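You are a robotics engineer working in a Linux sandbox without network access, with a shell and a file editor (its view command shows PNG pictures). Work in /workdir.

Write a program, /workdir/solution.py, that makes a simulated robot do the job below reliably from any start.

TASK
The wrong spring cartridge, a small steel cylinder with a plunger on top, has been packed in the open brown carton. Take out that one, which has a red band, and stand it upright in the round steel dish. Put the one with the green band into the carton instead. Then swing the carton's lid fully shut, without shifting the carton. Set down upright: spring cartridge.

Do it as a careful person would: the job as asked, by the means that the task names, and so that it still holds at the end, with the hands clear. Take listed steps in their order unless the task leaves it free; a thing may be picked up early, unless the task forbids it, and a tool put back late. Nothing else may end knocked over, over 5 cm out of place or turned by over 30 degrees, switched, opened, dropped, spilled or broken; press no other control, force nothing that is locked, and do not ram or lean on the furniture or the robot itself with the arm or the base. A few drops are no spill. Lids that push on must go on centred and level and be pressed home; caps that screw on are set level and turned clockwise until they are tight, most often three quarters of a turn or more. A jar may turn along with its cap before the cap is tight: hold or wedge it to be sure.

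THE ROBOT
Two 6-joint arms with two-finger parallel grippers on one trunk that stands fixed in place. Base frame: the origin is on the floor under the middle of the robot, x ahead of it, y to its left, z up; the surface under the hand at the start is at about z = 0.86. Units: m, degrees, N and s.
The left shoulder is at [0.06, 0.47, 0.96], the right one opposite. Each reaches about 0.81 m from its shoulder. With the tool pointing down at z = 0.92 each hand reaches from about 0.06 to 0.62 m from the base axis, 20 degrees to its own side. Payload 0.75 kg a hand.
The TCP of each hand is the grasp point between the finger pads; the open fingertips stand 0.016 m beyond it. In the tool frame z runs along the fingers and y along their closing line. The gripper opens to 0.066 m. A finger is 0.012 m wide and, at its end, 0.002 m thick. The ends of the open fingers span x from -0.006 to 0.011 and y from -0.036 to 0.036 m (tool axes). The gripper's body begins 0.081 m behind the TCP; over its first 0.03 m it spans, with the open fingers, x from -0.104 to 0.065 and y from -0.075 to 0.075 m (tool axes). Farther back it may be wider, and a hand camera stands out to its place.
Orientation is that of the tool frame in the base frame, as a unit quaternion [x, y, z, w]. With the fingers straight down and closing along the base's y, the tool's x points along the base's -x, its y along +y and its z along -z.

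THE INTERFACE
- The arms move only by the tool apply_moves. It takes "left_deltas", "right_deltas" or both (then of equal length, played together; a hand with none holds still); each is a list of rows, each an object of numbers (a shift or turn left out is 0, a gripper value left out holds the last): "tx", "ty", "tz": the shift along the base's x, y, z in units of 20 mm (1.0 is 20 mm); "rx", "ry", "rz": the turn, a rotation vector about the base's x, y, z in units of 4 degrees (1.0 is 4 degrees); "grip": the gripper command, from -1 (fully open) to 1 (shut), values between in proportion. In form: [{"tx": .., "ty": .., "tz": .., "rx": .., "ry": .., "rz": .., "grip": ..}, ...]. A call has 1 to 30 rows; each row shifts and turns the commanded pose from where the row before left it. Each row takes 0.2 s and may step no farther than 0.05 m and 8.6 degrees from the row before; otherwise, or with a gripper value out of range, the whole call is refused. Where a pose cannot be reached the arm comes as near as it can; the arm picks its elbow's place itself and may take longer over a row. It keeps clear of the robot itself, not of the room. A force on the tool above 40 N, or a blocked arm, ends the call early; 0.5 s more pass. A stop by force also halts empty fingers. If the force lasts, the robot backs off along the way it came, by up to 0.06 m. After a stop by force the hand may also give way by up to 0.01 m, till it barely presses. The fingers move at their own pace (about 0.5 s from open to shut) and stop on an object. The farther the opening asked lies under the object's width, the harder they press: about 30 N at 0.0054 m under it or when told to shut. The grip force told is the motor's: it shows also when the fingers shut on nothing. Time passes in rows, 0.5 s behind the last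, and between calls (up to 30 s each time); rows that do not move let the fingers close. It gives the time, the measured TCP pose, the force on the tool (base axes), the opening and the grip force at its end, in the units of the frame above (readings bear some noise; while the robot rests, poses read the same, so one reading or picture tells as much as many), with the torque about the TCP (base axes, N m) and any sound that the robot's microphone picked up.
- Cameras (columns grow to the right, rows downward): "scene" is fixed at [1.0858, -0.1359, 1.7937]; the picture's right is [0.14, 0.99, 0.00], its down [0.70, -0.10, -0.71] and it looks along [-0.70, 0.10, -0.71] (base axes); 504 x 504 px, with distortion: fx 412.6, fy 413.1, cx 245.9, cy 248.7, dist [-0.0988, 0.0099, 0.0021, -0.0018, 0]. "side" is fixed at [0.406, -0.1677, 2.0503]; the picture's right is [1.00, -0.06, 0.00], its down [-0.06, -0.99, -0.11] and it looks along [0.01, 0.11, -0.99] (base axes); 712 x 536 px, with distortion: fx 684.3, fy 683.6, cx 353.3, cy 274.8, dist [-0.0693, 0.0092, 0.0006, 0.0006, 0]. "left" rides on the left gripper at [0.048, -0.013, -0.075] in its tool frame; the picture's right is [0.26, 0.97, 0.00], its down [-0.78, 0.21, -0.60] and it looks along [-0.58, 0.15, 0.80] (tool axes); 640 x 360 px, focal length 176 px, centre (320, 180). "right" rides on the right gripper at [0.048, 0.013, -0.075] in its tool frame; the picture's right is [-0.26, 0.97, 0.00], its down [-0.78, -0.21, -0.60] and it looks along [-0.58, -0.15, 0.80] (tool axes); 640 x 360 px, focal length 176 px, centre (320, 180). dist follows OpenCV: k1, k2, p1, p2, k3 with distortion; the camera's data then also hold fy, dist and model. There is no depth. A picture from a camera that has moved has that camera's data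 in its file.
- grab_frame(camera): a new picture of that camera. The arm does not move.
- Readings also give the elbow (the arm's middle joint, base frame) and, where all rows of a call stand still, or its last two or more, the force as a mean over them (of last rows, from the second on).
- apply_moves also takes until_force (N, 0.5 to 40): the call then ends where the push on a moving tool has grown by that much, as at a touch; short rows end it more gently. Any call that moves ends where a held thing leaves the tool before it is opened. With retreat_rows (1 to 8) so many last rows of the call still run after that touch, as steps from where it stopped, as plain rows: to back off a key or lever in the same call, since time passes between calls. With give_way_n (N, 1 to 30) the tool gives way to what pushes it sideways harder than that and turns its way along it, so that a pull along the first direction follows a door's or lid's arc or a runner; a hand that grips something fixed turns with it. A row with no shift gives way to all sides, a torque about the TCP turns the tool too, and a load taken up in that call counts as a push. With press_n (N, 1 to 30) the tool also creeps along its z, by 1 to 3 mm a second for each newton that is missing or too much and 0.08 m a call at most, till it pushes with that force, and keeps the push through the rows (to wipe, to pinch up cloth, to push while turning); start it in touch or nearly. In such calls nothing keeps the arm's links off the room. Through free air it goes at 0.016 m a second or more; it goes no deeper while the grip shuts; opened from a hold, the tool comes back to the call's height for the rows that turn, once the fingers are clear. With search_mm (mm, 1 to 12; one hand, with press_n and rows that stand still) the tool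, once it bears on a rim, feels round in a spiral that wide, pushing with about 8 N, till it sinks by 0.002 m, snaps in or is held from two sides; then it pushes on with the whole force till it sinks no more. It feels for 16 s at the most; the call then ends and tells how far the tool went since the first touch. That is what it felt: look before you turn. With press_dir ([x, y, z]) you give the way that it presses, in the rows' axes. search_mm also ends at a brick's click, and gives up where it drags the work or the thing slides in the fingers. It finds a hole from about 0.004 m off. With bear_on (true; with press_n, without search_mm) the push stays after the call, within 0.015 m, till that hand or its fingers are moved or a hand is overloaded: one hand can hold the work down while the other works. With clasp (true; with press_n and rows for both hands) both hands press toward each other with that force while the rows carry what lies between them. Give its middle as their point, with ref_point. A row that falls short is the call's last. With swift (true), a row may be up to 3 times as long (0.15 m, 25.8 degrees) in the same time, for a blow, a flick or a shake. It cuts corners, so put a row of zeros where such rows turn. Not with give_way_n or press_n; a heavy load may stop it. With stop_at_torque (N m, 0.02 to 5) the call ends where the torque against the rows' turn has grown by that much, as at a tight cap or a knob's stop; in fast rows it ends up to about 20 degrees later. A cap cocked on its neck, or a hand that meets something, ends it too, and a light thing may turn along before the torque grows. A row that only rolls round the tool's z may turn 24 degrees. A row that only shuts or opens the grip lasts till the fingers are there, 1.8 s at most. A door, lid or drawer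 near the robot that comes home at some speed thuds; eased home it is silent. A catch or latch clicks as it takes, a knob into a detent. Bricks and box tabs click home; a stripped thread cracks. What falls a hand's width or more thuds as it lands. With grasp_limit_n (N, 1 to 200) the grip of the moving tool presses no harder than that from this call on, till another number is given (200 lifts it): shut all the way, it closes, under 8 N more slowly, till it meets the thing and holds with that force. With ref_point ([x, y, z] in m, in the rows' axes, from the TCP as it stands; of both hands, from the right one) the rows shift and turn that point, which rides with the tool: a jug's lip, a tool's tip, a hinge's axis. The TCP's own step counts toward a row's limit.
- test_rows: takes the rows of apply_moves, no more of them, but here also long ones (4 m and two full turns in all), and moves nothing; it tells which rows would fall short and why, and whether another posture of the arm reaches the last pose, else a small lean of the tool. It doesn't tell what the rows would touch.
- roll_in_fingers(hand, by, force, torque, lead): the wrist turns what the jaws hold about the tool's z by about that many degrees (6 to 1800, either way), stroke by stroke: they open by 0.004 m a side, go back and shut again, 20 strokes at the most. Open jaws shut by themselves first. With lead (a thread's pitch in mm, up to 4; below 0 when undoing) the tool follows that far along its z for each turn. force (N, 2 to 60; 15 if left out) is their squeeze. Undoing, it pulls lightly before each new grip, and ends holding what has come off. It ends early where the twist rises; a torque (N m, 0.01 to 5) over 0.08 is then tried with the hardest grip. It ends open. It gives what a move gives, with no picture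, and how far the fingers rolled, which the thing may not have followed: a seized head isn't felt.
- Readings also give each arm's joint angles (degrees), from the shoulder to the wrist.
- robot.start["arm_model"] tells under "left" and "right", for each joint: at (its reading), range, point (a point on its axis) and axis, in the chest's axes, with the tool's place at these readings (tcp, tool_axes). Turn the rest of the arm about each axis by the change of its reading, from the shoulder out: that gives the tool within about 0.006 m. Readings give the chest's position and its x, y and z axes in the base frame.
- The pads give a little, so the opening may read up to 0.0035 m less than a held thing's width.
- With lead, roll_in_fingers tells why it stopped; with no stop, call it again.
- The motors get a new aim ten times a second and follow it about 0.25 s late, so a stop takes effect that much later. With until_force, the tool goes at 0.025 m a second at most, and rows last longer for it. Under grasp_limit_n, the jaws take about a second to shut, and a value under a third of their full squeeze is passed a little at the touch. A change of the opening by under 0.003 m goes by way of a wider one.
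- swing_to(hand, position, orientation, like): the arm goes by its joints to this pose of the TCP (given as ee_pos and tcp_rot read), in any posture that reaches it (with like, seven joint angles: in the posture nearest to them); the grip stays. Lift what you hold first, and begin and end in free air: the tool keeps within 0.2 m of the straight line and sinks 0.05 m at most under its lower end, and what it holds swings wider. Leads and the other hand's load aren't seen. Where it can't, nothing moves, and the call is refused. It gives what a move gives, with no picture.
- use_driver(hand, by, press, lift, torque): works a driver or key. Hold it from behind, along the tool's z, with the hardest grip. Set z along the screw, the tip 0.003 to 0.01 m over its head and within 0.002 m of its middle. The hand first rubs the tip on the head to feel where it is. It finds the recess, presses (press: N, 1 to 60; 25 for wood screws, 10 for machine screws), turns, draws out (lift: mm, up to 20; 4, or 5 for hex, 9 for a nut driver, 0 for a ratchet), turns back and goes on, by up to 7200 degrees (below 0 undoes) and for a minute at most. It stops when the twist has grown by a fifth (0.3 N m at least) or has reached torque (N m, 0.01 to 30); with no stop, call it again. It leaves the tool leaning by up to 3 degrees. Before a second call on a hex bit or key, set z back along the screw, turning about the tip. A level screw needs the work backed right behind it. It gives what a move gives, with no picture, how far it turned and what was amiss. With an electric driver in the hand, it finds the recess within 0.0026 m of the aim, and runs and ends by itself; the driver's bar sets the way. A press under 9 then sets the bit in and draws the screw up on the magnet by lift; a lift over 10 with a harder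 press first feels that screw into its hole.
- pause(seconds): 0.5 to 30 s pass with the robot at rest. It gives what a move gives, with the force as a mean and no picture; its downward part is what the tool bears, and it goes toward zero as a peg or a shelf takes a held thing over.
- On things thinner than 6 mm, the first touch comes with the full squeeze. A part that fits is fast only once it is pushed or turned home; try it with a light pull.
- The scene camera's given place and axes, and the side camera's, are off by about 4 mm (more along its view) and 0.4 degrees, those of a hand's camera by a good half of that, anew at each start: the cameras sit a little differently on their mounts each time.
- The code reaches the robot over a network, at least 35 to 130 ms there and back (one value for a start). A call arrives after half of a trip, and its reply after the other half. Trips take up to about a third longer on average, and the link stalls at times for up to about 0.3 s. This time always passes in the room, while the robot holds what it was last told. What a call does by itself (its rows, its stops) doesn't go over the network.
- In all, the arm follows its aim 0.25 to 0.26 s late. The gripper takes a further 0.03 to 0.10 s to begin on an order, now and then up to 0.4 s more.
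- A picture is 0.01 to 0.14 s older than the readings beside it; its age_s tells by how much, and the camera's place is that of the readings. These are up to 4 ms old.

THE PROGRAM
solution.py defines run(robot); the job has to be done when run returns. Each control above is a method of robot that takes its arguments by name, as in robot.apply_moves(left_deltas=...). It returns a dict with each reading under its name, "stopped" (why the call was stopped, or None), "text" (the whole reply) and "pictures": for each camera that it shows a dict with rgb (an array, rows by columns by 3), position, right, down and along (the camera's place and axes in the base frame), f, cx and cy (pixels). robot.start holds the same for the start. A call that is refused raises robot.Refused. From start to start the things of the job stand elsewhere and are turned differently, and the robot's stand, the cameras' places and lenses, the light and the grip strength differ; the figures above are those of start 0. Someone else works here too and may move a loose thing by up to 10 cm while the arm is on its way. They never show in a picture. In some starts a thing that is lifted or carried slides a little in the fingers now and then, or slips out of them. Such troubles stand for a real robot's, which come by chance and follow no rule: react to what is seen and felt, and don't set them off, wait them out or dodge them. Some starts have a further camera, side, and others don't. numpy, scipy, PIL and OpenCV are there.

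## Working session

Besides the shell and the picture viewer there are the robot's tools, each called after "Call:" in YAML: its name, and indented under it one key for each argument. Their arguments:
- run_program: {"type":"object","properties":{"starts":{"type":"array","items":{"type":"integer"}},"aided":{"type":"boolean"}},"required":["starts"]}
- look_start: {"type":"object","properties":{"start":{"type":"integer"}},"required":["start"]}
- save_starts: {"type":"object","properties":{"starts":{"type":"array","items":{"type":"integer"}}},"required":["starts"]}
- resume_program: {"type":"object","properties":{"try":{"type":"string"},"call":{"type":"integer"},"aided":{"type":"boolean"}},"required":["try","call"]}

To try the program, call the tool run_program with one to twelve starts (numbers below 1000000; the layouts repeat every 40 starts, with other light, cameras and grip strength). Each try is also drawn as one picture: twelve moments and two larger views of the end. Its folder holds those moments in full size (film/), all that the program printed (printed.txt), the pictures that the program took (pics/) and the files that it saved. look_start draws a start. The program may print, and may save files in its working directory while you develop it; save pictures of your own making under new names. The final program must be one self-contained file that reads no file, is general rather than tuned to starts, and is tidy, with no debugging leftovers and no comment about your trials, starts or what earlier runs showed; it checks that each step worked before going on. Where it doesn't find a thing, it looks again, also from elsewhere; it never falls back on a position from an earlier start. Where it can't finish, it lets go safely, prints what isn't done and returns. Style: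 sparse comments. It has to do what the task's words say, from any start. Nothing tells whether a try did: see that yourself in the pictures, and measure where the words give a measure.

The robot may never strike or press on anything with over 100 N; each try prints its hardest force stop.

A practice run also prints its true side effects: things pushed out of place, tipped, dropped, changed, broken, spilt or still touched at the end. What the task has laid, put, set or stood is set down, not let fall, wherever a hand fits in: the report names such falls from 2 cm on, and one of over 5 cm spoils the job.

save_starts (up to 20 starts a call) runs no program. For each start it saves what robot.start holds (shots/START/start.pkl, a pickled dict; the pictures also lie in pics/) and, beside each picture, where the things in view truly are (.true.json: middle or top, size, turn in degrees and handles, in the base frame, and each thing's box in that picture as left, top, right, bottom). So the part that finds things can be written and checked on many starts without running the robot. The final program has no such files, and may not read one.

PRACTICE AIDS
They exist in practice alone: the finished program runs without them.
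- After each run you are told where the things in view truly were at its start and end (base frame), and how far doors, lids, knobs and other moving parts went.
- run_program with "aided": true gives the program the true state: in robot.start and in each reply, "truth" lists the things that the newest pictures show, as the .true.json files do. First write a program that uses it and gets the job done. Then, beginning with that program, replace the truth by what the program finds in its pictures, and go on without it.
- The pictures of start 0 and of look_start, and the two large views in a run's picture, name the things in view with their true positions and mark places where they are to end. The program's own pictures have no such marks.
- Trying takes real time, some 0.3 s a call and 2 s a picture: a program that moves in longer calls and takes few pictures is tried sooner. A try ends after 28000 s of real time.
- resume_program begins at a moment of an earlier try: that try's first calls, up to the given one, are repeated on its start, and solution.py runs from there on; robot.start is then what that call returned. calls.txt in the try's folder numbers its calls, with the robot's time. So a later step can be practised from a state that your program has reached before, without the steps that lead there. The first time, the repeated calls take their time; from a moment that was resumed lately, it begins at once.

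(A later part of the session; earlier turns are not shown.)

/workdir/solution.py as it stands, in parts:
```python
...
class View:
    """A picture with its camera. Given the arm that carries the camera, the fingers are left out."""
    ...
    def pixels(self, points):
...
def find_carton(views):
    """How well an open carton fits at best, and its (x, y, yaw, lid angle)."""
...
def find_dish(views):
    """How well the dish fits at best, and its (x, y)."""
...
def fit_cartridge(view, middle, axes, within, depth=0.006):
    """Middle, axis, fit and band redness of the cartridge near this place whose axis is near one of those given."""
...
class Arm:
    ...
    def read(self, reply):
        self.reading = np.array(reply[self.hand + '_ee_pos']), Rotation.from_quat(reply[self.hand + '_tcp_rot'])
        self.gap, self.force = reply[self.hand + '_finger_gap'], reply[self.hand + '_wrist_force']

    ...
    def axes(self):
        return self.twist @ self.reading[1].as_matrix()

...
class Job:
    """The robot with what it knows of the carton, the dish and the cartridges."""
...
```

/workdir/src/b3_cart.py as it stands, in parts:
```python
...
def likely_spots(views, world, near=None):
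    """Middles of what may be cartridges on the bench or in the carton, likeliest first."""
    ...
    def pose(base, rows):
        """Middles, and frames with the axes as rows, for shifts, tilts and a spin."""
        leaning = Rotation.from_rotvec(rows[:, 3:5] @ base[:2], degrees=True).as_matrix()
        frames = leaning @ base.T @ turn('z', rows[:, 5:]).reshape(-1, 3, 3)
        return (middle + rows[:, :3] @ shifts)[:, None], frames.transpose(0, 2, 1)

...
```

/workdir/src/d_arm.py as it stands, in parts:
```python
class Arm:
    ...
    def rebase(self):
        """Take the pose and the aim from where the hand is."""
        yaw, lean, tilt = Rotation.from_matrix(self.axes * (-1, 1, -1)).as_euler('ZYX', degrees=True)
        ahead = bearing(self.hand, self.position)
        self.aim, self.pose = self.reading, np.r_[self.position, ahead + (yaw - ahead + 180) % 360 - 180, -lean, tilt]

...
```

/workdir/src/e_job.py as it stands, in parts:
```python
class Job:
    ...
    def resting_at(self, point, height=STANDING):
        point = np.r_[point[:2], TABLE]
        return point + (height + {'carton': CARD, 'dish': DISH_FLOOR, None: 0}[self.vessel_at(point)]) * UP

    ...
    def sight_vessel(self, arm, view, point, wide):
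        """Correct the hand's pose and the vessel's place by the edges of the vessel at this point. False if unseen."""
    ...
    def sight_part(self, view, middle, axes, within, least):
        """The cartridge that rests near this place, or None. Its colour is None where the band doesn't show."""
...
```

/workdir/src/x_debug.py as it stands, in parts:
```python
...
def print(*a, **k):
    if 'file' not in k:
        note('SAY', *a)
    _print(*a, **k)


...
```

View /workdir/v/a.png

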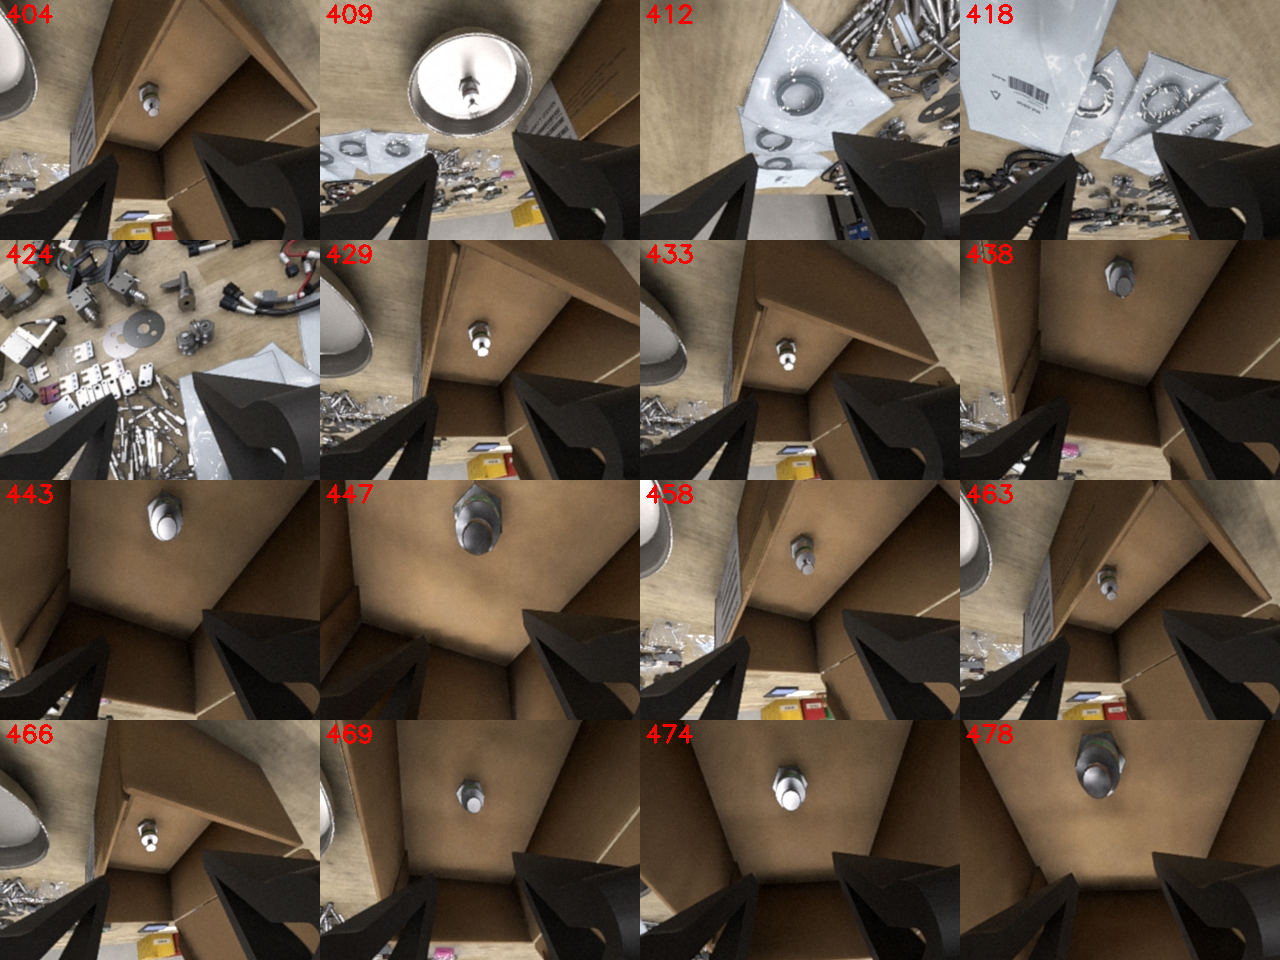

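```bash
cd /workdir && cat src/b_see.py src/b3_cart.py
```

```text
class View:
    """A picture with its camera. Given the arm that carries the camera, the fingers are left out."""

    def __init__(self, picture, arm=None):
        self.rgb = np.asarray(picture['rgb'])[..., :3].astype(np.float32) / 255
        self.position = np.array(picture['position'], float)
        self.axes = np.array([picture['right'], picture['down'], picture['along']], float)
        self.focal = np.array([picture['f'], picture.get('fy') or picture['f']])
        self.centre = np.array([picture['cx'], picture['cy']])
        self.dist = picture.get('dist')
        self.free = np.ones(self.rgb.shape[:2], np.float32)
        self.redness, self.fields = self.tones(0.5)[..., 1].copy(), {}
        if arm is not None:
            self.tcp = arm.position - arm.shift
            self.move(arm.shift, arm.twist)
            self.position += arm.axes @ arm.mount
            for piece in finger_pieces(arm.gap):
                outline = self.pixels(piece @ arm.axes.T + arm.position)
                cv2.fillConvexPoly(self.free, cv2.convexHull(outline.round().astype(np.int32)), 0)
            self.free = cv2.erode(self.free, np.ones((9, 9)))

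    def move(self, shift, twist):
        """Shift the camera, and turn it about the TCP."""
        self.position = self.tcp + shift + twist @ (self.position - self.tcp)
        self.tcp, self.axes = self.tcp + shift, self.axes @ twist.T

    def pixels(self, points):
        local = ((points - self.position).reshape(-1, 3) @ self.axes.T).reshape(np.shape(points))
        flat = local[..., :2] / np.maximum(local[..., 2:], 1e-3)
        if self.dist is not None:
            k1, k2, p1, p2, k3 = self.dist
            x, y = flat[..., 0], flat[..., 1]
            r2 = np.minimum(x * x + y * y, 2)
            gain = 1 + r2 * (k1 + r2 * (k2 + r2 * k3))
            flat = np.stack([x * gain + 2 * p1 * x * y + p2 * (r2 + 2 * x * x),
                             y * gain + 2 * p2 * x * y + p1 * (r2 + 2 * y * y)], -1)
        return flat * self.focal + self.centre

    def sample(self, image, pixels):
        flat = np.clip(pixels, -50, 5000).astype(np.float32).reshape(-1, pixels.shape[-2], 2)
        values = np.concatenate([cv2.remap(image, flat[i:i + 30000], None, cv2.INTER_LINEAR)
                                 for i in range(0, len(flat), 30000)])
        return values.reshape(pixels.shape[:-1] + image.shape[2:])

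    def tones(self, blur=0.6):
        """Log brightness, red against green, and yellow against blue."""
        r, g, b = cv2.split(np.log(cv2.GaussianBlur(self.rgb, (0, 0), blur) + 0.12))
        return cv2.merge([(r + g + b) / 3, r - g, (r + g) / 2 - b])

    def field(self, blur):
        """Edge strength, saturating toward 1, as a vector at twice the edge's angle."""
        if blur not in self.fields:
            tones = self.tones() * np.float32([1, 2.5, 2])
            gx, gy = (cv2.Scharr(tones, cv2.CV_32F, *order, scale=1 / 32) for order in ((1, 0), (0, 1)))
            xx, yy, xy = (gx * gx).sum(-1), (gy * gy).sum(-1), (gx * gy).sum(-1)
            size = np.sqrt(xx + yy) + 1e-6
            scale = cv2.erode(self.free, np.ones((5, 5))) / (size * (size + 0.06))
            field = cv2.merge([(yy - xx) * scale, -2 * xy * scale])
            self.fields[blur] = cv2.GaussianBlur(field, (0, 0), blur) * (1 + blur / 2) if blur else field
        return self.fields[blur]

    def match(self, points, directions, blur):
        """How well the picture's edges run through the points along the directions (-1 to 1 each)."""
        pixels = self.pixels(points)
        dx, dy = np.moveaxis(unit(self.pixels(points + 0.001 * directions) - pixels), -1, 0)
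        field = self.sample(self.field(blur), pixels)
        return field[..., 0] * (dx * dx - dy * dy) + field[..., 1] * 2 * dx * dy

    def sees(self, points):
        return self.sample(self.free, self.pixels(points).reshape(1, -1, 2)).reshape(np.shape(points)[:-1]) > 0.99


def finger_pieces(gap):
    """Corners of convex pieces that cover the fingers in the hand camera's picture (tool frame)."""
    rings = ((-75, -2, 18, 26), (-53, -14, 27, 25), (-47, -12, 27, 25), (-33, -9, 18, 20), (15, -3, 9, 2))
    return [np.array([(x, side * (gap * 500 + y), z) for z, low, high, thick in pair
                      for x in (low, high) for y in (0.5, thick + 1)]) / 1000
            for side in (-1, 1) for pair in zip(rings, rings[1:])]


def climb(score, start, spread, rounds=10, count=160):
    """Maximise score (of a batch of parameter rows) by sampling round the best rows, again and again."""
    random = np.random.default_rng(0)
    mean = best = np.array(start, float)
    shape = np.diag(np.array(spread, float))
    for _ in range(rounds):
        trials = mean + random.standard_normal((count, len(shape))) @ shape
        trials[0] = best
        scores = score(trials)
        elite = trials[np.argsort(-scores)[:count // 8]]
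        shape = (elite - mean) / np.sqrt(len(elite))
        best, mean = elite[0], elite.mean(0)
    return best, float(scores.max())


def line_points(corners, spacing):
    """Points and directions along a chain of corners."""
    points, directions = [], []
    for a, b in zip(np.array(corners[:-1], float), np.array(corners[1:], float)):
        count = max(2, round(np.linalg.norm(b - a) / spacing))
        points.append(a + np.outer((np.arange(count) + 0.5) / count, b - a))
        directions.append(np.tile(unit(b - a), (count, 1)))
    return np.vstack(points), np.vstack(directions)


def ring_points(radius, height, count):
    angles = np.arange(count) * 2 * np.pi / count
    cos, sin = np.cos(angles), np.sin(angles)
    return np.c_[radius * cos, radius * sin, np.full(count, height)], np.c_[-sin, cos, 0 * cos]


def joined(parts):
    return tuple(np.vstack(column) for column in zip(*parts))


def across(axis):
    """Two unit vectors square to the axis and to each other."""
    side = unit(np.cross(axis, (0.31, 0.95, 0.02)))
    return side, np.cross(axis, side)


def blob_scores(view, middles):
    """How much each place looks like a small steel thing alone on wood or card, or at the bench's near edge."""
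    tones, warm = view.tones(0.8), np.float32([0, 0.5, 1])
    one, other = across(unit(middles - view.position))

    def disc(radius, count):
        offsets = ring_points(radius, 0, count)[0]
        return middles[:, None] + offsets[:, :1] * one[:, None] + offsets[:, 1:2] * other[:, None]

    def at(points, image=tones):
        return view.sample(image, view.pixels(points))

    def against(around):
        ground = np.median(around, 1, keepdims=True)
        cooler = np.quantile(around @ warm, 0.25, axis=1) - (inside @ warm).mean(1)
        stands_out = np.minimum(np.abs(inside - ground)[..., 0], 0.4).mean(1)
        return cooler + 0.3 * stands_out - 0.6 * np.quantile(np.abs(around - ground)[..., 0], 0.65, axis=1)

    def unlike(a, b):
        return np.abs((a - b) @ warm) + 0.3 * np.minimum(np.abs(a - b)[..., 0], 0.6)

    inner, outer = disc(0.007, 6), disc(0.026, 12)
    inside, left, right = (at(inner + (0, y, 0)) for y in (0, 0.026, -0.026))
    # At the edge it has wood on one side only, and shows as a break in the edge's line.
    inland = ring_points(0.035, -STANDING, 12)[0][np.arange(-2, 3)]
    breaks = (np.minimum(unlike(inside, left), unlike(inside, right)) - unlike(left, right)).mean(1)
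    at_edge = np.minimum(against(at(middles[:, None] + inland)), breaks)
    seen = at(inner, view.free).min(1) * (at(outer, view.free).mean(1) > 0.6)
    return seen * np.maximum(against(at(outer)), at_edge)


def hidden_from(view, points, carton):
    return hidden_by_carton(carton_frame(points, carton), carton_frame(view.position, carton), carton[3])


def bench_grid(world, step):
    """Points over the stretch of bench before and beside the carton."""
    return grid(np.arange(0.17, 0.62, step), np.arange(-0.62, world.carton[1] + 0.15, step), [TABLE])


def as_map(points, values):
    return values.reshape(len(np.unique(points[:, 0])), -1)


def likely_spots(views, world, near=None):
    """Middles of what may be cartridges on the bench or in the carton, likeliest first."""
    if near is None:
        middles = bench_grid(world, 0.004) + STANDING * UP
    else:
        middles = grid(*[centre + np.arange(-0.14, 0.14, 0.003) for centre in near[:2]], [TABLE + STANDING])
    total = np.zeros(len(middles))
    for view in views:
        scores = in_batches(lambda rows: blob_scores(view, rows), middles, 10000)
        scores = as_map(middles, np.float32(np.maximum(scores, 0) * ~hidden_from(view, middles, world.carton)))
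        slack = cv2.dilate(scores, np.ones((5, 5))) if len(views) > 1 else scores
        total += (0.7 * slack + 0.3 * scores).ravel() / len(views)
    x, y, _ = np.abs(carton_frame(middles, world.carton)).T
    total[np.abs(np.maximum(x - HX, y - HY)) < 0.008] = 0
    total[np.linalg.norm(middles[:, :2] - world.dish, axis=1) < DISH_RADIUS] = 0
    return [middles[i] for i in peaks(middles, total, 4, 0.03) if total[i] > 0.06]


def bare_spots(views, world):
    """Places on the bench with nothing but wood round them, the barest first."""
    points = bench_grid(world, 0.005)
    from_dish = np.linalg.norm(points[:, :2] - world.dish, axis=1) - DISH_RADIUS
    bare = np.zeros(len(points), bool)
    for view in views:
        tones = view.sample(view.tones(), view.pixels(points[:, None]))[:, 0]
        seen = ~hidden_from(view, points, world.carton) & (from_dish > 0)
        wood = np.median(tones[seen & (from_dish < 0.06)], 0)
        bare |= seen & (np.abs(tones - wood) < (0.4, 0.07, 0.11)).all(1)
    bare &= (np.abs(carton_frame(points, world.carton))[:, :2] > (HX, HY)).any(1)
    room = 0.005 * cv2.distanceTransform(np.pad(as_map(points, np.uint8(bare)), 1), cv2.DIST_L2, 5)[1:-1, 1:-1].ravel()
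    return [points[i] for i in peaks(points, room, 24, 0.045) if room[i] > min(0.04, 0.8 * room.max())]


def cartridge_edges(eye):
    """The edges of a cartridge that an eye at this place (in its own frame) sees."""
    (foot, bottom, foot_top), (_, _, top), _, (head, _, head_top) = SHAPE
    corners = ring_points(foot / np.cos(np.pi / 6), 0, 6)[0]
    side = unit(np.cross(UP, eye))
    points, directions = joined(
        [ring_points(head, head_top, 18)] + [ring_points(BODY, z, 28) for z in (top, *BAND)]
        + [line_points(np.vstack([corners, corners[:1]]) + z * UP, 0.003) for z in (bottom, foot_top)]
        + [line_points([corner + bottom * UP, corner + foot_top * UP], 0.003) for corner in corners]
        + [line_points([s * r * side + z * UP for z in ends], 0.002) for r, *ends in SHAPE[1:3] for s in (-1, 1)])
    toward = unit(eye - points)
    rays = points[:, None] + np.arange(0.002, 0.05, 0.001)[:, None] * toward[:, None]
    radius, height = np.hypot(rays[..., 0], rays[..., 1]), rays[..., 2]
    hidden = np.any([(radius < r - 3e-4) & (height > low) & (height < high) for r, low, high in SHAPE], (0, 2))
    keep = ~hidden & (np.abs((toward * directions).sum(1)) < 0.8)
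    return points[keep], directions[keep]


def band_arcs(eye):
    """Arcs below, on and above the band that face an eye at this place (in the cartridge's frame)."""
    angles = np.arctan2(eye[1], eye[0]) + np.radians(np.arange(-48, 49, 16))
    return np.array([(BODY * np.cos(a), BODY * np.sin(a), z) for z in (-0.006, np.mean(BAND), 0.012) for a in angles])


def band_redness(view, arcs):
    """How much redder (or, below zero, greener) the band is than the steel on both sides, for each set of arcs."""
    below, band, above = view.sample(view.redness, view.pixels(arcs)).reshape(len(arcs), 3, -1).mean(2).T
    return np.median([band - below, band - above, 0 * band], 0)


def fit_cartridge(view, middle, axes, within, depth=0.006):
    """Middle, axis, fit and band redness of the cartridge near this place whose axis is near one of those given."""
    sight = unit(middle - view.position)
    shifts = np.array([*across(sight), sight])

    def pose(base, rows):
        """Middles, and frames with the axes as rows, for shifts, tilts and a spin."""
        leaning = Rotation.from_rotvec(rows[:, 3:5] @ base[:2], degrees=True).as_matrix()
        frames = leaning @ base.T @ turn('z', rows[:, 5:]).reshape(-1, 3, 3)
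        return (middle + rows[:, :3] @ shifts)[:, None], frames.transpose(0, 2, 1)

    def scorer(base, guess, blur):
        ((centre,),), (frame,) = pose(base, guess[None])
        eye = frame @ (view.position - centre)
        (points, directions), arcs = cartridge_edges(eye), band_arcs(eye)
        count = max(view.sees(points @ frame + centre).sum(), 0.7 * len(points))

        def score(rows):
            centres, frames = pose(base, rows)
            edges = view.match(points @ frames + centres, directions @ frames, blur).sum(1) / count
            band = 0.15 * np.tanh(np.abs(band_redness(view, arcs @ frames + centres)) / 0.2)
            return edges + band - 0.004 * ((rows[:, 2:5] / (depth, 5, 5)) ** 2).sum(1)
        return score

    pixel = np.linalg.norm(middle - view.position) / view.focal[0]
    steps = np.arange(-within, within + 1e-6, 1.3 * pixel)
    rows = grid(steps, steps, [0], [0], [0], [0])
    starts = []
    for axis in axes:
        base = np.array([*across(axis), axis])
        scores = in_batches(scorer(base, np.zeros(6), 1.0), rows)
        starts += [(scores[i], base, rows[i]) for i in peaks(rows, scores, 3, 0.004)]
    fits = []
    for (_, base, row), spin in itertools.product(starts[:1] + sorted(starts[1:], key=first)[-3:], (-20, 0, 20)):
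        row = row + (0, 0, 0, 0, 0, spin)
        row, fit = climb(scorer(base, row, 0.8), row, (pixel, pixel, depth * 0.7, 3.5, 3.5, 7), 7, 96)
        fits.append((fit, base, row))
    _, base, row = max(fits, key=first)
    row, fit = climb(scorer(base, row, 0), row, (pixel / 2, pixel / 2, 0.002, 2, 2, 4), 10, 128)
    ((centre,),), (frame,) = pose(base, row[None])
    arcs = band_arcs(frame @ (view.position - centre)) @ frame + centre
    return centre, frame[2], fit, band_redness(view, arcs[None])[0]
```

```bash
cd /workdir && cat src/b2_things.py; cat vw.py; cat t_620.py
```

```text
def lid_point(x, along, angle, out=0.0):
    """A point on the lid, in the carton's frame."""
    cos, sin = np.cos(np.radians(angle)), np.sin(np.radians(angle))
    return np.stack(np.broadcast_arrays(x, HY - along * cos + out * sin, HIGH + along * sin + out * cos), -1)


def hidden_by_carton(points, eye, lid):
    """Which points (carton frame) the walls or the lid hide from the eye."""
    x, y, z = HX - CARD / 2, HY - CARD / 2, HIGH - 0.001
    faces = [((-x, s * y, -CARD), (2 * x, 0, 0), (0, 0, z + CARD)) for s in (-1, 1)]
    faces += [((s * x, -y, -CARD), (0, 2 * y, 0), (0, 0, z + CARD)) for s in (-1, 1)]
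    hinge = lid_point(-x, 0, lid, 0.001)
    faces.append((hinge, (2 * x, 0, 0), lid_point(-x, LID - CARD, lid, 0.001) - hinge))
    rays = eye - points
    hidden = np.zeros(rays.shape[:-1], bool)
    for corner, a, b in np.array(faces, float):
        normal = np.cross(a, b)
        share = (corner - points) @ normal / (rays @ normal + 1e-12)
        hit = points + share[..., None] * rays - corner
        within = np.maximum(abs(hit @ a / (a @ a) - 0.5), abs(hit @ b / (b @ b) - 0.5)) < 0.5
        hidden |= (share > 0) & (share < 1) & within
    return hidden


def box_edges(spacing):
    """The box's rims, corners and floor edges. Tabs line the front corners, and the end walls stand a little higher."""
    x, y, z, tab = HX - CARD, HY - CARD, HIGH + CARD, HY - 2 * CARD
    half = [[(0, -HY, 0), (HX, -HY, 0), (HX, HY, 0), (0, HY, 0)],
            [(HX, -HY, 0), (HX, -HY, z), (HX, HY, z), (HX, HY, 0)],
            [(tab, -tab, CARD), (x, -tab, CARD), (x, y, CARD), (0, y, CARD)],
            [(x, -HY, z), (x, HY, z)], [(x, y, CARD), (x, y, HIGH)], [(0, y, HIGH), (x, y, HIGH)],
            [(0, -HY, HIGH), (x, -HY, HIGH)], [(0, -y, CARD), (tab, -y, CARD)]]
    return joined(line_points(np.array(chain) * (side, 1, 1), spacing) for chain in half for side in (-1, 1))


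def lid_edges(angle, spacing):
    corners = ((-HX, 0), (-HX, LID), (HX, LID), (HX, 0))
    return line_points([lid_point(x, along, angle, CARD) for x, along in corners], spacing)


def carton_frame(points, carton):
    return (points - (carton[0], carton[1], TABLE)) @ turn('z', carton[2])


def in_sight(view, edges, carton):
    keep = ~hidden_by_carton(edges[0], carton_frame(view.position, carton), carton[3])
    return edges[0][keep], edges[1][keep]


def on_table(edges, rows):
    """The edges set on the table at each row's x, y and yaw."""
    axes = turn('z', rows[:, 2:3]).reshape(-1, 3, 3).transpose(0, 2, 1)
    return edges[0] @ axes + np.c_[rows[:, :2], np.full(len(rows), TABLE)][:, None], edges[1] @ axes


def peaks(rows, scores, count, apart):
    """Indices of the best rows that lie apart from each other."""
    found, scores = [], scores.copy()
    for _ in range(count):
        found.append(int(np.argmax(scores)))
        scores[np.linalg.norm(rows[:, :2] - rows[found[-1], :2], axis=1) < apart] = -np.inf
    return found


def in_batches(score, rows, size=2000):
    return np.concatenate([score(rows[i:i + size]) for i in range(0, len(rows), size)])


def carton_edges(view, carton):
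    """The edges of the carton and its lid that show in the view (base frame)."""
    edges = in_sight(view, joined([box_edges(0.006), lid_edges(carton[3], 0.006)]), carton)
    return [column[0] for column in on_table(edges, np.array([carton]))]


def open_lid(views, carton):
    """How well an open lid fits on this carton at best, and its angle."""
    def fit(angle):
        edges = on_table(lid_edges(angle, 0.01), np.array([carton[:3]]))
        return np.mean([view.match(*edges, 1.5).mean() for view in views])

    return max((fit(angle), angle) for angle in range(20, 176, 2))


def find_carton(views):
    """How well an open carton fits at best, and its (x, y, yaw, lid angle)."""
    def scorer(guess, spacing, blur, with_lid, used):
        edges = joined([box_edges(spacing)] + [lid_edges(guess[3], spacing)] * with_lid)
        shown = [(view, in_sight(view, edges, guess)) for view in used]
        return lambda rows: np.mean([view.match(*on_table(e, rows), blur).mean(1) for view, e in shown], 0)

    rows = grid(np.arange(0.25, 0.7, 0.01), np.arange(-0.35, 0.3, 0.01), np.arange(-30, 31, 6))
    scores = in_batches(scorer((*rows.mean(0), 110), 0.04, 2.5, False, views), rows)
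    fits = []
    for i in peaks(rows, scores, 4, 0.025):
        row, _ = climb(scorer((*rows[i], 110), 0.02, 1.5, False, views), rows[i], (0.006, 0.006, 3), 5, 80)
        lid = open_lid(views, row)[1]
        each = [climb(scorer((*row, lid), 0.01, 0.7, True, [view]), row, (0.004, 0.004, 1), 5, 64) for view in views]
        fits.append((np.mean([fit for _, fit in each]), np.r_[np.mean([row for row, _ in each], 0), lid]))
    return max(fits, key=first)


def dish_edges(count):
    return joined([ring_points(DISH_RADIUS, DISH_HIGH, count), ring_points(DISH_INNER, DISH_FLOOR, count * 2 // 3)])


def find_dish(views):
    """How well the dish fits at best, and its (x, y)."""
    edges = dish_edges(36)

    def scorer(blur, used):
        def score(rows):
            points = edges[0] + np.c_[rows, np.full(len(rows), TABLE)][:, None]
            return np.mean([view.match(points, edges[1], blur).mean(1) for view in used], 0)
        return score

    rows = grid(np.arange(0.15, 0.7, 0.006), np.arange(-0.7, 0.3, 0.006))
    fits = []
    for i in peaks(rows, in_batches(scorer(2, views), rows), 4, 0.02):
        each = [climb(scorer(0.7, [view]), rows[i], (0.005, 0.005), 5, 64) for view in views]
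        weights = np.maximum([fit for _, fit in each], 0.01) ** 2
        fits.append((np.mean([fit for _, fit in each]), np.average([row for row, _ in each], 0, weights)))
    return max(fits, key=first)


def fit_mount(view, position, axes, gap):
    """How far a hand camera sits off its given place (tool frame), by the outline of the open fingertips."""
    half = 500 * gap + 1.3
    chains = ([(-7.9, half, -14), (-2.6, half, 18.6), (5.9, half, 18.6)],
              [(5.9, half + 4.6, 18.6), (14.8, half + 12.9, -14)])
    points, directions = joined(line_points(np.array(chain) * (1, side, 1) / 1000, 0.002)
                                for chain in chains for side in (-1, 1))

    def score(blur, rows):
        edges = view.match((points - rows[:, None]) @ axes.T + position, directions @ axes.T, blur)
        return edges.mean(1) - 0.002 * ((rows / 0.002) ** 2).sum(1)

    offset = np.zeros(3)
    for blur, spread in ((2, 0.0025), (0.7, 0.0008)):
        offset, fit = climb(partial(score, blur), offset, [spread] * 3)
    return offset * (fit > 0.5)


def fit_hand(view, edges, spread):
    """The shift and turn of the hand about its TCP that lay the edges on the picture, and how well they fit."""
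    pivot = view.position - view.tcp

    def scorer(guess, blur):
        def unmoved(rows):
            back = Rotation.from_rotvec(rows[:, 3:], degrees=True).as_matrix()
            return (edges[0] - view.position - rows[:, None, :3]) @ back + view.position, edges[1] @ back

        count = max(view.sees(unmoved(guess[None])[0]).sum(), 30)
        return lambda rows: (view.match(*unmoved(rows), blur).sum(1) / count
                             - 0.002 * ((rows / spread) ** 2).sum(1))

    spread = np.array(spread)
    row = np.zeros(6)
    for blur, share, count in ((5, 1, 400), (2, 0.35, 160), (0.7, 0.12, 120)):
        row, fit = climb(scorer(row, blur), row, share * spread, 10, count)
    spun = Rotation.from_rotvec(row[3:], degrees=True).as_matrix()
    return row[:3] + pivot - spun @ pivot, spun, fit


from common import *
# python vw.py RUN cols scale idx...
def load(run):
    L=pickle.load(open(glob.glob('/workdir/runs/%03d_start%s'%(int(run.split('_')[0]),(run+'_*').split('_')[1]))[0]+'/log.pkl','rb'))
    for l in L: l['picture']['rgb']=cv2.imdecode(l['picture']['rgb'],1)
    return L
if __name__=='__main__':
    L=load(sys.argv[1]);ims=[];k=float(sys.argv[3])
    for i in map(int,sys.argv[4:]):
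        l=L[i];im=cv2.resize(((l['picture']['rgb'][...,::-1]/255)**0.75*255).astype(np.uint8),None,fx=k,fy=k,interpolation=cv2.INTER_CUBIC)
        for P in l['fits']:
            for p in P.reshape(-1,2)[::2]:
                if abs(p).max()<5000: cv2.circle(im,tuple(((p+0.5)*k-0.5).round().astype(int).tolist()),1,(0,255,255),-1)
        cv2.putText(im,f"{i%len(L)} t{l['t']:.0f}",(5,18),0,0.6,(0,0,255),2);ims.append(im)
    tile(ims,int(sys.argv[2]))
import sys,json,cv2,numpy as np
import solution as S
from types import SimpleNamespace
def load(f):
    d=json.load(open(f.replace('.png','.json')))
    d['rgb']=cv2.imread(f)[...,::-1]
    return d
D='runs/037_start620/pics/'
print(json.load(open(D+'001_scene.json')))
vs=[S.View(load(D+n)) for n in ('001_scene.png','002_side.png')]
true=np.array([0.232,-0.312,0.876])
out=[]
for v in vs:
    g=S.grid(true[0]+np.arange(-0.016,0.017,0.004),true[1]+np.arange(-0.016,0.017,0.004),[0.876])
    s=S.blob_scores(v,g); print(s.max(),g[s.argmax()])
    p=v.pixels(true[None])[0].astype(int)
    im=(v.rgb[p[1]-40:p[1]+40,p[0]-40:p[0]+40,::-1]*255).astype(np.uint8)
    out.append(cv2.resize(im,(560,560),interpolation=cv2.INTER_CUBIC))
cv2.imwrite('v/a.png',np.hstack(out))
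w=SimpleNamespace(carton=np.array([0.45,-0.05,0,110]),dish=np.array([0.395,-0.351]))
print(S.likely_spots(vs,w))
```

```bash
cd /workdir && cat > t_674.py <<'E'
import sys,json,cv2,numpy as np
import solution as S
def load(f):
    d=json.load(open(f.replace('.png','.json')))
    d['rgb']=cv2.imread(f)[...,::-1]
    return d
D='runs/054_start674/pics/'
mm=lambda v:np.round(np.array(v)*1000).astype(int)
def V(n):
    v=S.View(load(D+f'{n:03d}_right.png')); v.tcp=v.position+0.08*v.axes[2]; v.free[200:]=0
    return v
red,green=np.array([0.469,-0.254,0.890]),np.array([0.448,-0.059,0.879])
out=[]
for n,p in ((409,red),(210,red),(404,green),(429,green),(433,green),(458,green),(463,green),(466,green)):
    v=V(n)
    m,a,f,r=S.fit_cartridge(v,p,S.RESTING,0.035)
    print(n,mm(m),mm(m-p),a.round(2),round(f,2),round(r,2))
    c=v.pixels(m[None])[0].astype(int)
    im=(v.rgb[max(c[1]-32,0):,c[0]-32:c[0]+32,::-1][:64]*255).astype(np.uint8)
    out.append(cv2.resize(im,(320,320),interpolation=cv2.INTER_CUBIC))
cv2.imwrite('v/a.png',np.vstack([np.hstack(out[:4]),np.hstack(out[4:])]))
E
python t_674.py
```

```text
409 [ 472 -260  885] [ 3 -6 -5] [0.01 0.1  0.99] 0.38 0.08
210 [ 482 -255  892] [13 -1  2] [-0.05  0.09  1.  ] 0.52 0.13
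404 [452 -66 876] [ 4 -7 -3] [-0.05  0.03  1.  ] 0.61 -0.05
429 [451 -67 877] [ 3 -8 -2] [-0.02  0.03  1.  ] 0.57 -0.03
433 [451 -66 880] [ 3 -7  1] [-0.07  0.07  1.  ] 0.53 -0.03
458 [453 -69 875] [  5 -10  -4] [-0.04  0.02  1.  ] 0.62 -0.11
463 [453 -64 875] [ 5 -5 -4] [-0.04  0.04  1.  ] 0.59 -0.08
466 [450 -66 880] [ 2 -7  1] [-0.07  0.05  1.  ] 0.54 -0.03
```

View /workdir/v/a.png

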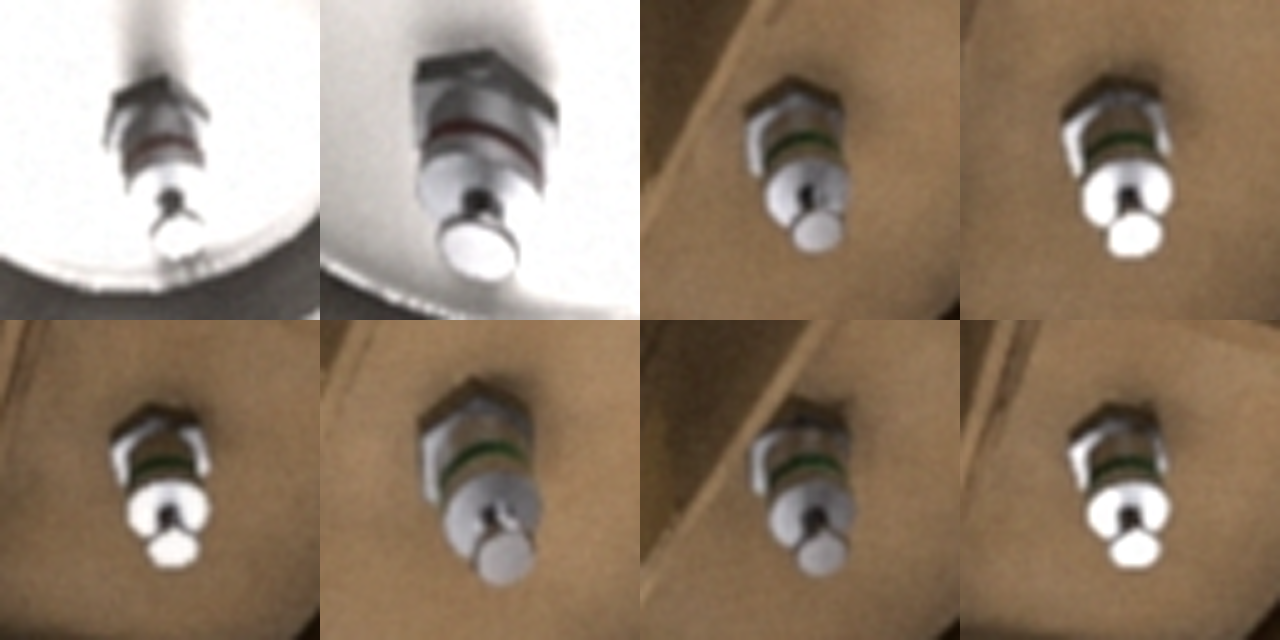

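```bash
cd /workdir && cat > rp.py <<'E'
# offline replay helpers for an undebugged try
import sys,json,cv2,glob,pickle,numpy as np
import solution as S
from scipy.spatial.transform import Rotation as R
from types import SimpleNamespace as NS
mm=lambda v:np.round(np.array(v)*1000).astype(int)
def load(f):
    d=json.load(open(f.replace('.png','.json'))); d['rgb']=cv2.imread(f)[...,::-1]; return d
st=pickle.load(open(sorted(glob.glob('shots/*/start.pkl'))[0],'rb'))
MOUNT={}
for h in ('left','right'):
    A=R.from_quat(st[h+'_tcp_rot']).as_matrix(); p=st['pictures'][h]
    MOUNT[h]=((np.array(p['position'])-st[h+'_ee_pos'])@A, np.array([p['right'],p['down'],p['along']])@A)
def reading(pic,h,gap):
    C=np.array([pic['right'],pic['down'],pic['along']]); A=R.from_matrix(C.T@MOUNT[h][1])
    return {h+'_ee_pos':np.array(pic['position'])-A.apply(MOUNT[h][0]),h+'_tcp_rot':A.as_quat(),h+'_finger_gap':gap,h+'_wrist_force':[0,0,0]}
def job_for(D):
    pics={f.split('_')[-1][:-4]:load(f) for f in glob.glob(D+'/pics/000_*.png')}
    start={'pictures':pics}
    for h in ('left','right'): start.update(reading(pics[h],h,0.066))
    job=S.Job(NS(start=start))
    job.views=[S.View(pics[c]) for c in job.cameras]
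    job.carton=S.find_carton(job.views)[1]; job.dish=S.find_dish(job.views)[1]
    return job
def look(job,D,n,h='right',gap=0.046):
    pic=load(f'{D}/pics/{n:03d}_{h}.png'); arm=getattr(job,h); arm.read(reading(pic,h,gap))
    return S.View(pic,arm)
def inspect(job,D,n,guess,colour,h='right'):
    job.colour=colour; arm=getattr(job,h)
    job.travel=lambda *a:None; job.viewpoint=lambda *a,**k:(1,None)
    arm.look=lambda:look(job,D,n,h)
    return job.inspect(np.array(guess),0,0)
def show(seen): return ' | '.join(f"{mm(p.middle)} {'up' if p.upright else 'lie'} {p.colour} {p.fit:.2f}" for p in seen)
E
cat > t_674.py <<'E'
from rp import *
D='runs/054_start674'; job=job_for(D)
red,green=[0.469,-0.254,0.890],[0.448,-0.059,0.879]
for n,g,c in ((404,green,'green'),(409,red,'red'),(412,[.6,-.36,.876],'red'),(418,[.61,-.42,.876],'red'),(424,[.7,-.4,.876],'red'),(429,green,'red'),(458,[.47,-.04,.876],'red'),(463,green,'red'),(490,[.47,-.04,.876],'red'),(495,green,'red')):
    print(n,show(inspect(job,D,n,g,c)))
E
python t_674.py
```

```text
404 [449 -60 880] up None 0.63 | [449 -60 879] up None 0.61 | [449 -60 879] up None 0.61 | [454 -58 877] up None 0.52
409 [ 619 -364  873] lie None 0.40 | [ 466 -255  890] up red 0.38 | [ 466 -254  888] up red 0.37 | [ 466 -255  891] up red 0.35
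412 [ 654 -472  872] lie None 0.32
418 
424 [ 795 -483  877] lie red 0.36
429 [451 -61 880] up None 0.59 | [451 -61 879] up None 0.58 | [452 -61 878] up None 0.56
458 [450 -61 880] up green 0.64 | [450 -60 879] up green 0.61 | [450 -60 878] up green 0.60
463 [450 -60 879] up green 0.59 | [450 -60 879] up green 0.58
490 [450 -60 879] up None 0.62 | [450 -60 880] up None 0.62 | [450 -60 879] up None 0.58
495 [449 -60 880] up None 0.56 | [450 -60 879] up None 0.56 | [450 -60 879] up None 0.55
```

```bash
cd /workdir && cat > t_674.py <<'E'
from rp import *
D='runs/054_start674'; job=job_for(D)
red,green=np.array([0.469,-0.254,0.890]),np.array([0.448,-0.059,0.879])
arm=job.right
for seq in ((429,433,438,443,447),(463,466,469,474,478),(495,498,501,507,511),(89,94,98,100,102)):
  for n in seq:
    v=look(job,D,n); arm.rebase(); ok=job.sight_vessel(arm,v,green,n in seq[:2]); arm.rebase()
    p=job.sight_part(v,green,[S.UP],0.014,0.1)
    print(n,mm(arm.pose[:3]),arm.pose[3:].round(),ok,show([p]) if p else None)
  print()
E
python t_674.py
```

```text
429 [ 380 -114 1022] [36. 32. -1.] True [451 -61 879] up None 0.57
433 [ 353 -113 1031] [38. 30. -3.] True [457 -70 880] up None 0.54
438 [ 479  -66 1015] [36. 16.  1.] True [452 -61 880] up None 0.56
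443 [482 -55 982] [40. 15. -4.] True [452 -60 879] up None 0.61
447 [489 -45 931] [40. 15. -5.] True [452 -60 879] up None 0.63

463 [ 391 -125 1023] [49. 31.  4.] True [450 -60 879] up green 0.59
466 [ 352 -117 1022] [38. 32.  0.] True [454 -63 880] up None 0.54
469 [ 461  -71 1009] [27. 11.  5.] True [452 -60 879] up None 0.61
474 [467 -62 973] [14. 15. -0.] True [453 -61 879] up None 0.63
478 [489 -55 934] [14. 16. -3.] True [452 -62 879] up green 0.66

495 [ 391 -124 1024] [50. 31.  4.] True [450 -60 879] up None 0.56
498 [ 351 -113 1028] [38. 31. -2.] True [458 -71 880] up green 0.56
501 [ 469  -72 1011] [42. 13.  3.] True [454 -61 879] up None 0.55
507 [474 -62 977] [43. 11. -2.] True [452 -61 881] up None 0.57
511 [488 -51 938] [43. 13. -5.] True [453 -61 877] up None 0.63

89 [ 270 -336 1015] [33. 30.  2.] True None
94 [ 355 -292 1023] [33.  3.  2.] False None
98 [ 349 -288  978] [34.  3.  0.] True None
100 [ 347 -289  932] [33.  3.  2.] True None
102 [ 346 -290  881] [33.  1.  2.] True None
```

```bash
cd /workdir && cat > t_674.py <<'E'
from rp import *
D='runs/054_start674'; job=job_for(D)
red,green=[0.469,-0.254,0.890],[0.448,-0.059,0.879]
print(job.carton, [mm(s) for s in S.likely_spots([S.View(load(D+'/pics/454_scene.png')),S.View(load(D+'/pics/455_side.png'))],job)])
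for n in (433,466,498,531):
  v=look(job,D,n); job.right.rebase(); g=job.right.position+job.right.axes@S.SIGHT; print(mm(g))
  print(n,show(inspect(job,D,n,job.resting_at(g),'red')))
E
python t_674.py
```

```text
[ 4.50444407e-01 -5.27457914e-02 -3.58897045e-03  1.08000000e+02] [array([450, -64, 876]), array([418, -64, 876]), array([ 598, -312,  876]), array([354,  12, 876])]
[419 -65 873]
433 [457 -71 881] up None 0.61 | [483 -59 874] lie None 0.58 | [482 -59 875] lie None 0.55 | [457 -70 880] up None 0.55
[422 -72 878]
466 [459 -72 880] up None 0.56 | [485 -60 875] lie None 0.55 | [457 -75 880] up None 0.35
[422 -69 882]
498 [485 -58 874] lie None 0.58 | [482 -58 875] lie None 0.56 | [458 -70 880] up green 0.55 | [452 -72 882] up None 0.34
[421 -72 876]
531 [486 -57 874] lie None 0.58 | [459 -70 880] up None 0.55 | [484 -58 875] lie None 0.54 | [452 -75 881] up None 0.34
```

```bash
cd /workdir && ls && cat build.sh && wc -l src/* solution.py
```

```text
__pycache__
br.py
build.sh
cam.py
chk.py
common.py
crop.py
ed.py
geo.py
grip.py
head.py
mh.py
mont.py
mv.py
o1
o2
old
pics
rp.py
runs
shots
solution.py
src
start0
summ.py
t_5.py
t_620.py
t_674.py
t_all.py
t_b5.py
t_bare.py
t_blob.py
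t_c.py
t_cal.py
t_ch.py
t_corner.py
t_cov.py
t_cov2.py
t_cov3.py
t_dish.py
t_disp.py
t_f.py
t_feas.py
t_fg.py
t_fg2.py
t_fg3.py
t_fg4.py
t_fit.py
t_fr.py
t_glob.py
t_hand.py
t_hd.py
t_last.py
t_lay.py
t_ld.py
t_lid.py
t_lid2.py
t_ls.py
t_m.py
t_m620.py
t_map.py
t_map2.py
t_map3.py
t_mc.py
t_mc2.py
t_nom.py
t_ov.py
t_plan.py
t_rank.py
t_rt.py
t_show.py
t_sl2.py
t_sl3.py
t_slip.py
t_span.py
t_tw.py
t_vp.py
t_wide.py
t_wide2.py
t_z.py
t_z2.py
v
vw.py
z.py
#!/bin/bash
cd /workdir; cat src/a_base.py src/b_see.py src/b2_things.py src/b3_cart.py src/c_plan.py src/d_arm.py src/e_job.py > solution.py
[ "$1" = final ] || cat src/x_debug.py >> solution.py
python -m py_compile solution.py
    74 src/a_base.py
   163 src/b2_things.py
   157 src/b3_cart.py
   115 src/b_see.py
   199 src/c_plan.py
   131 src/d_arm.py
   497 src/e_job.py
   174 src/x_debug.py
    50 src/y_exp.py
  1336 solution.py
  2896 total
```

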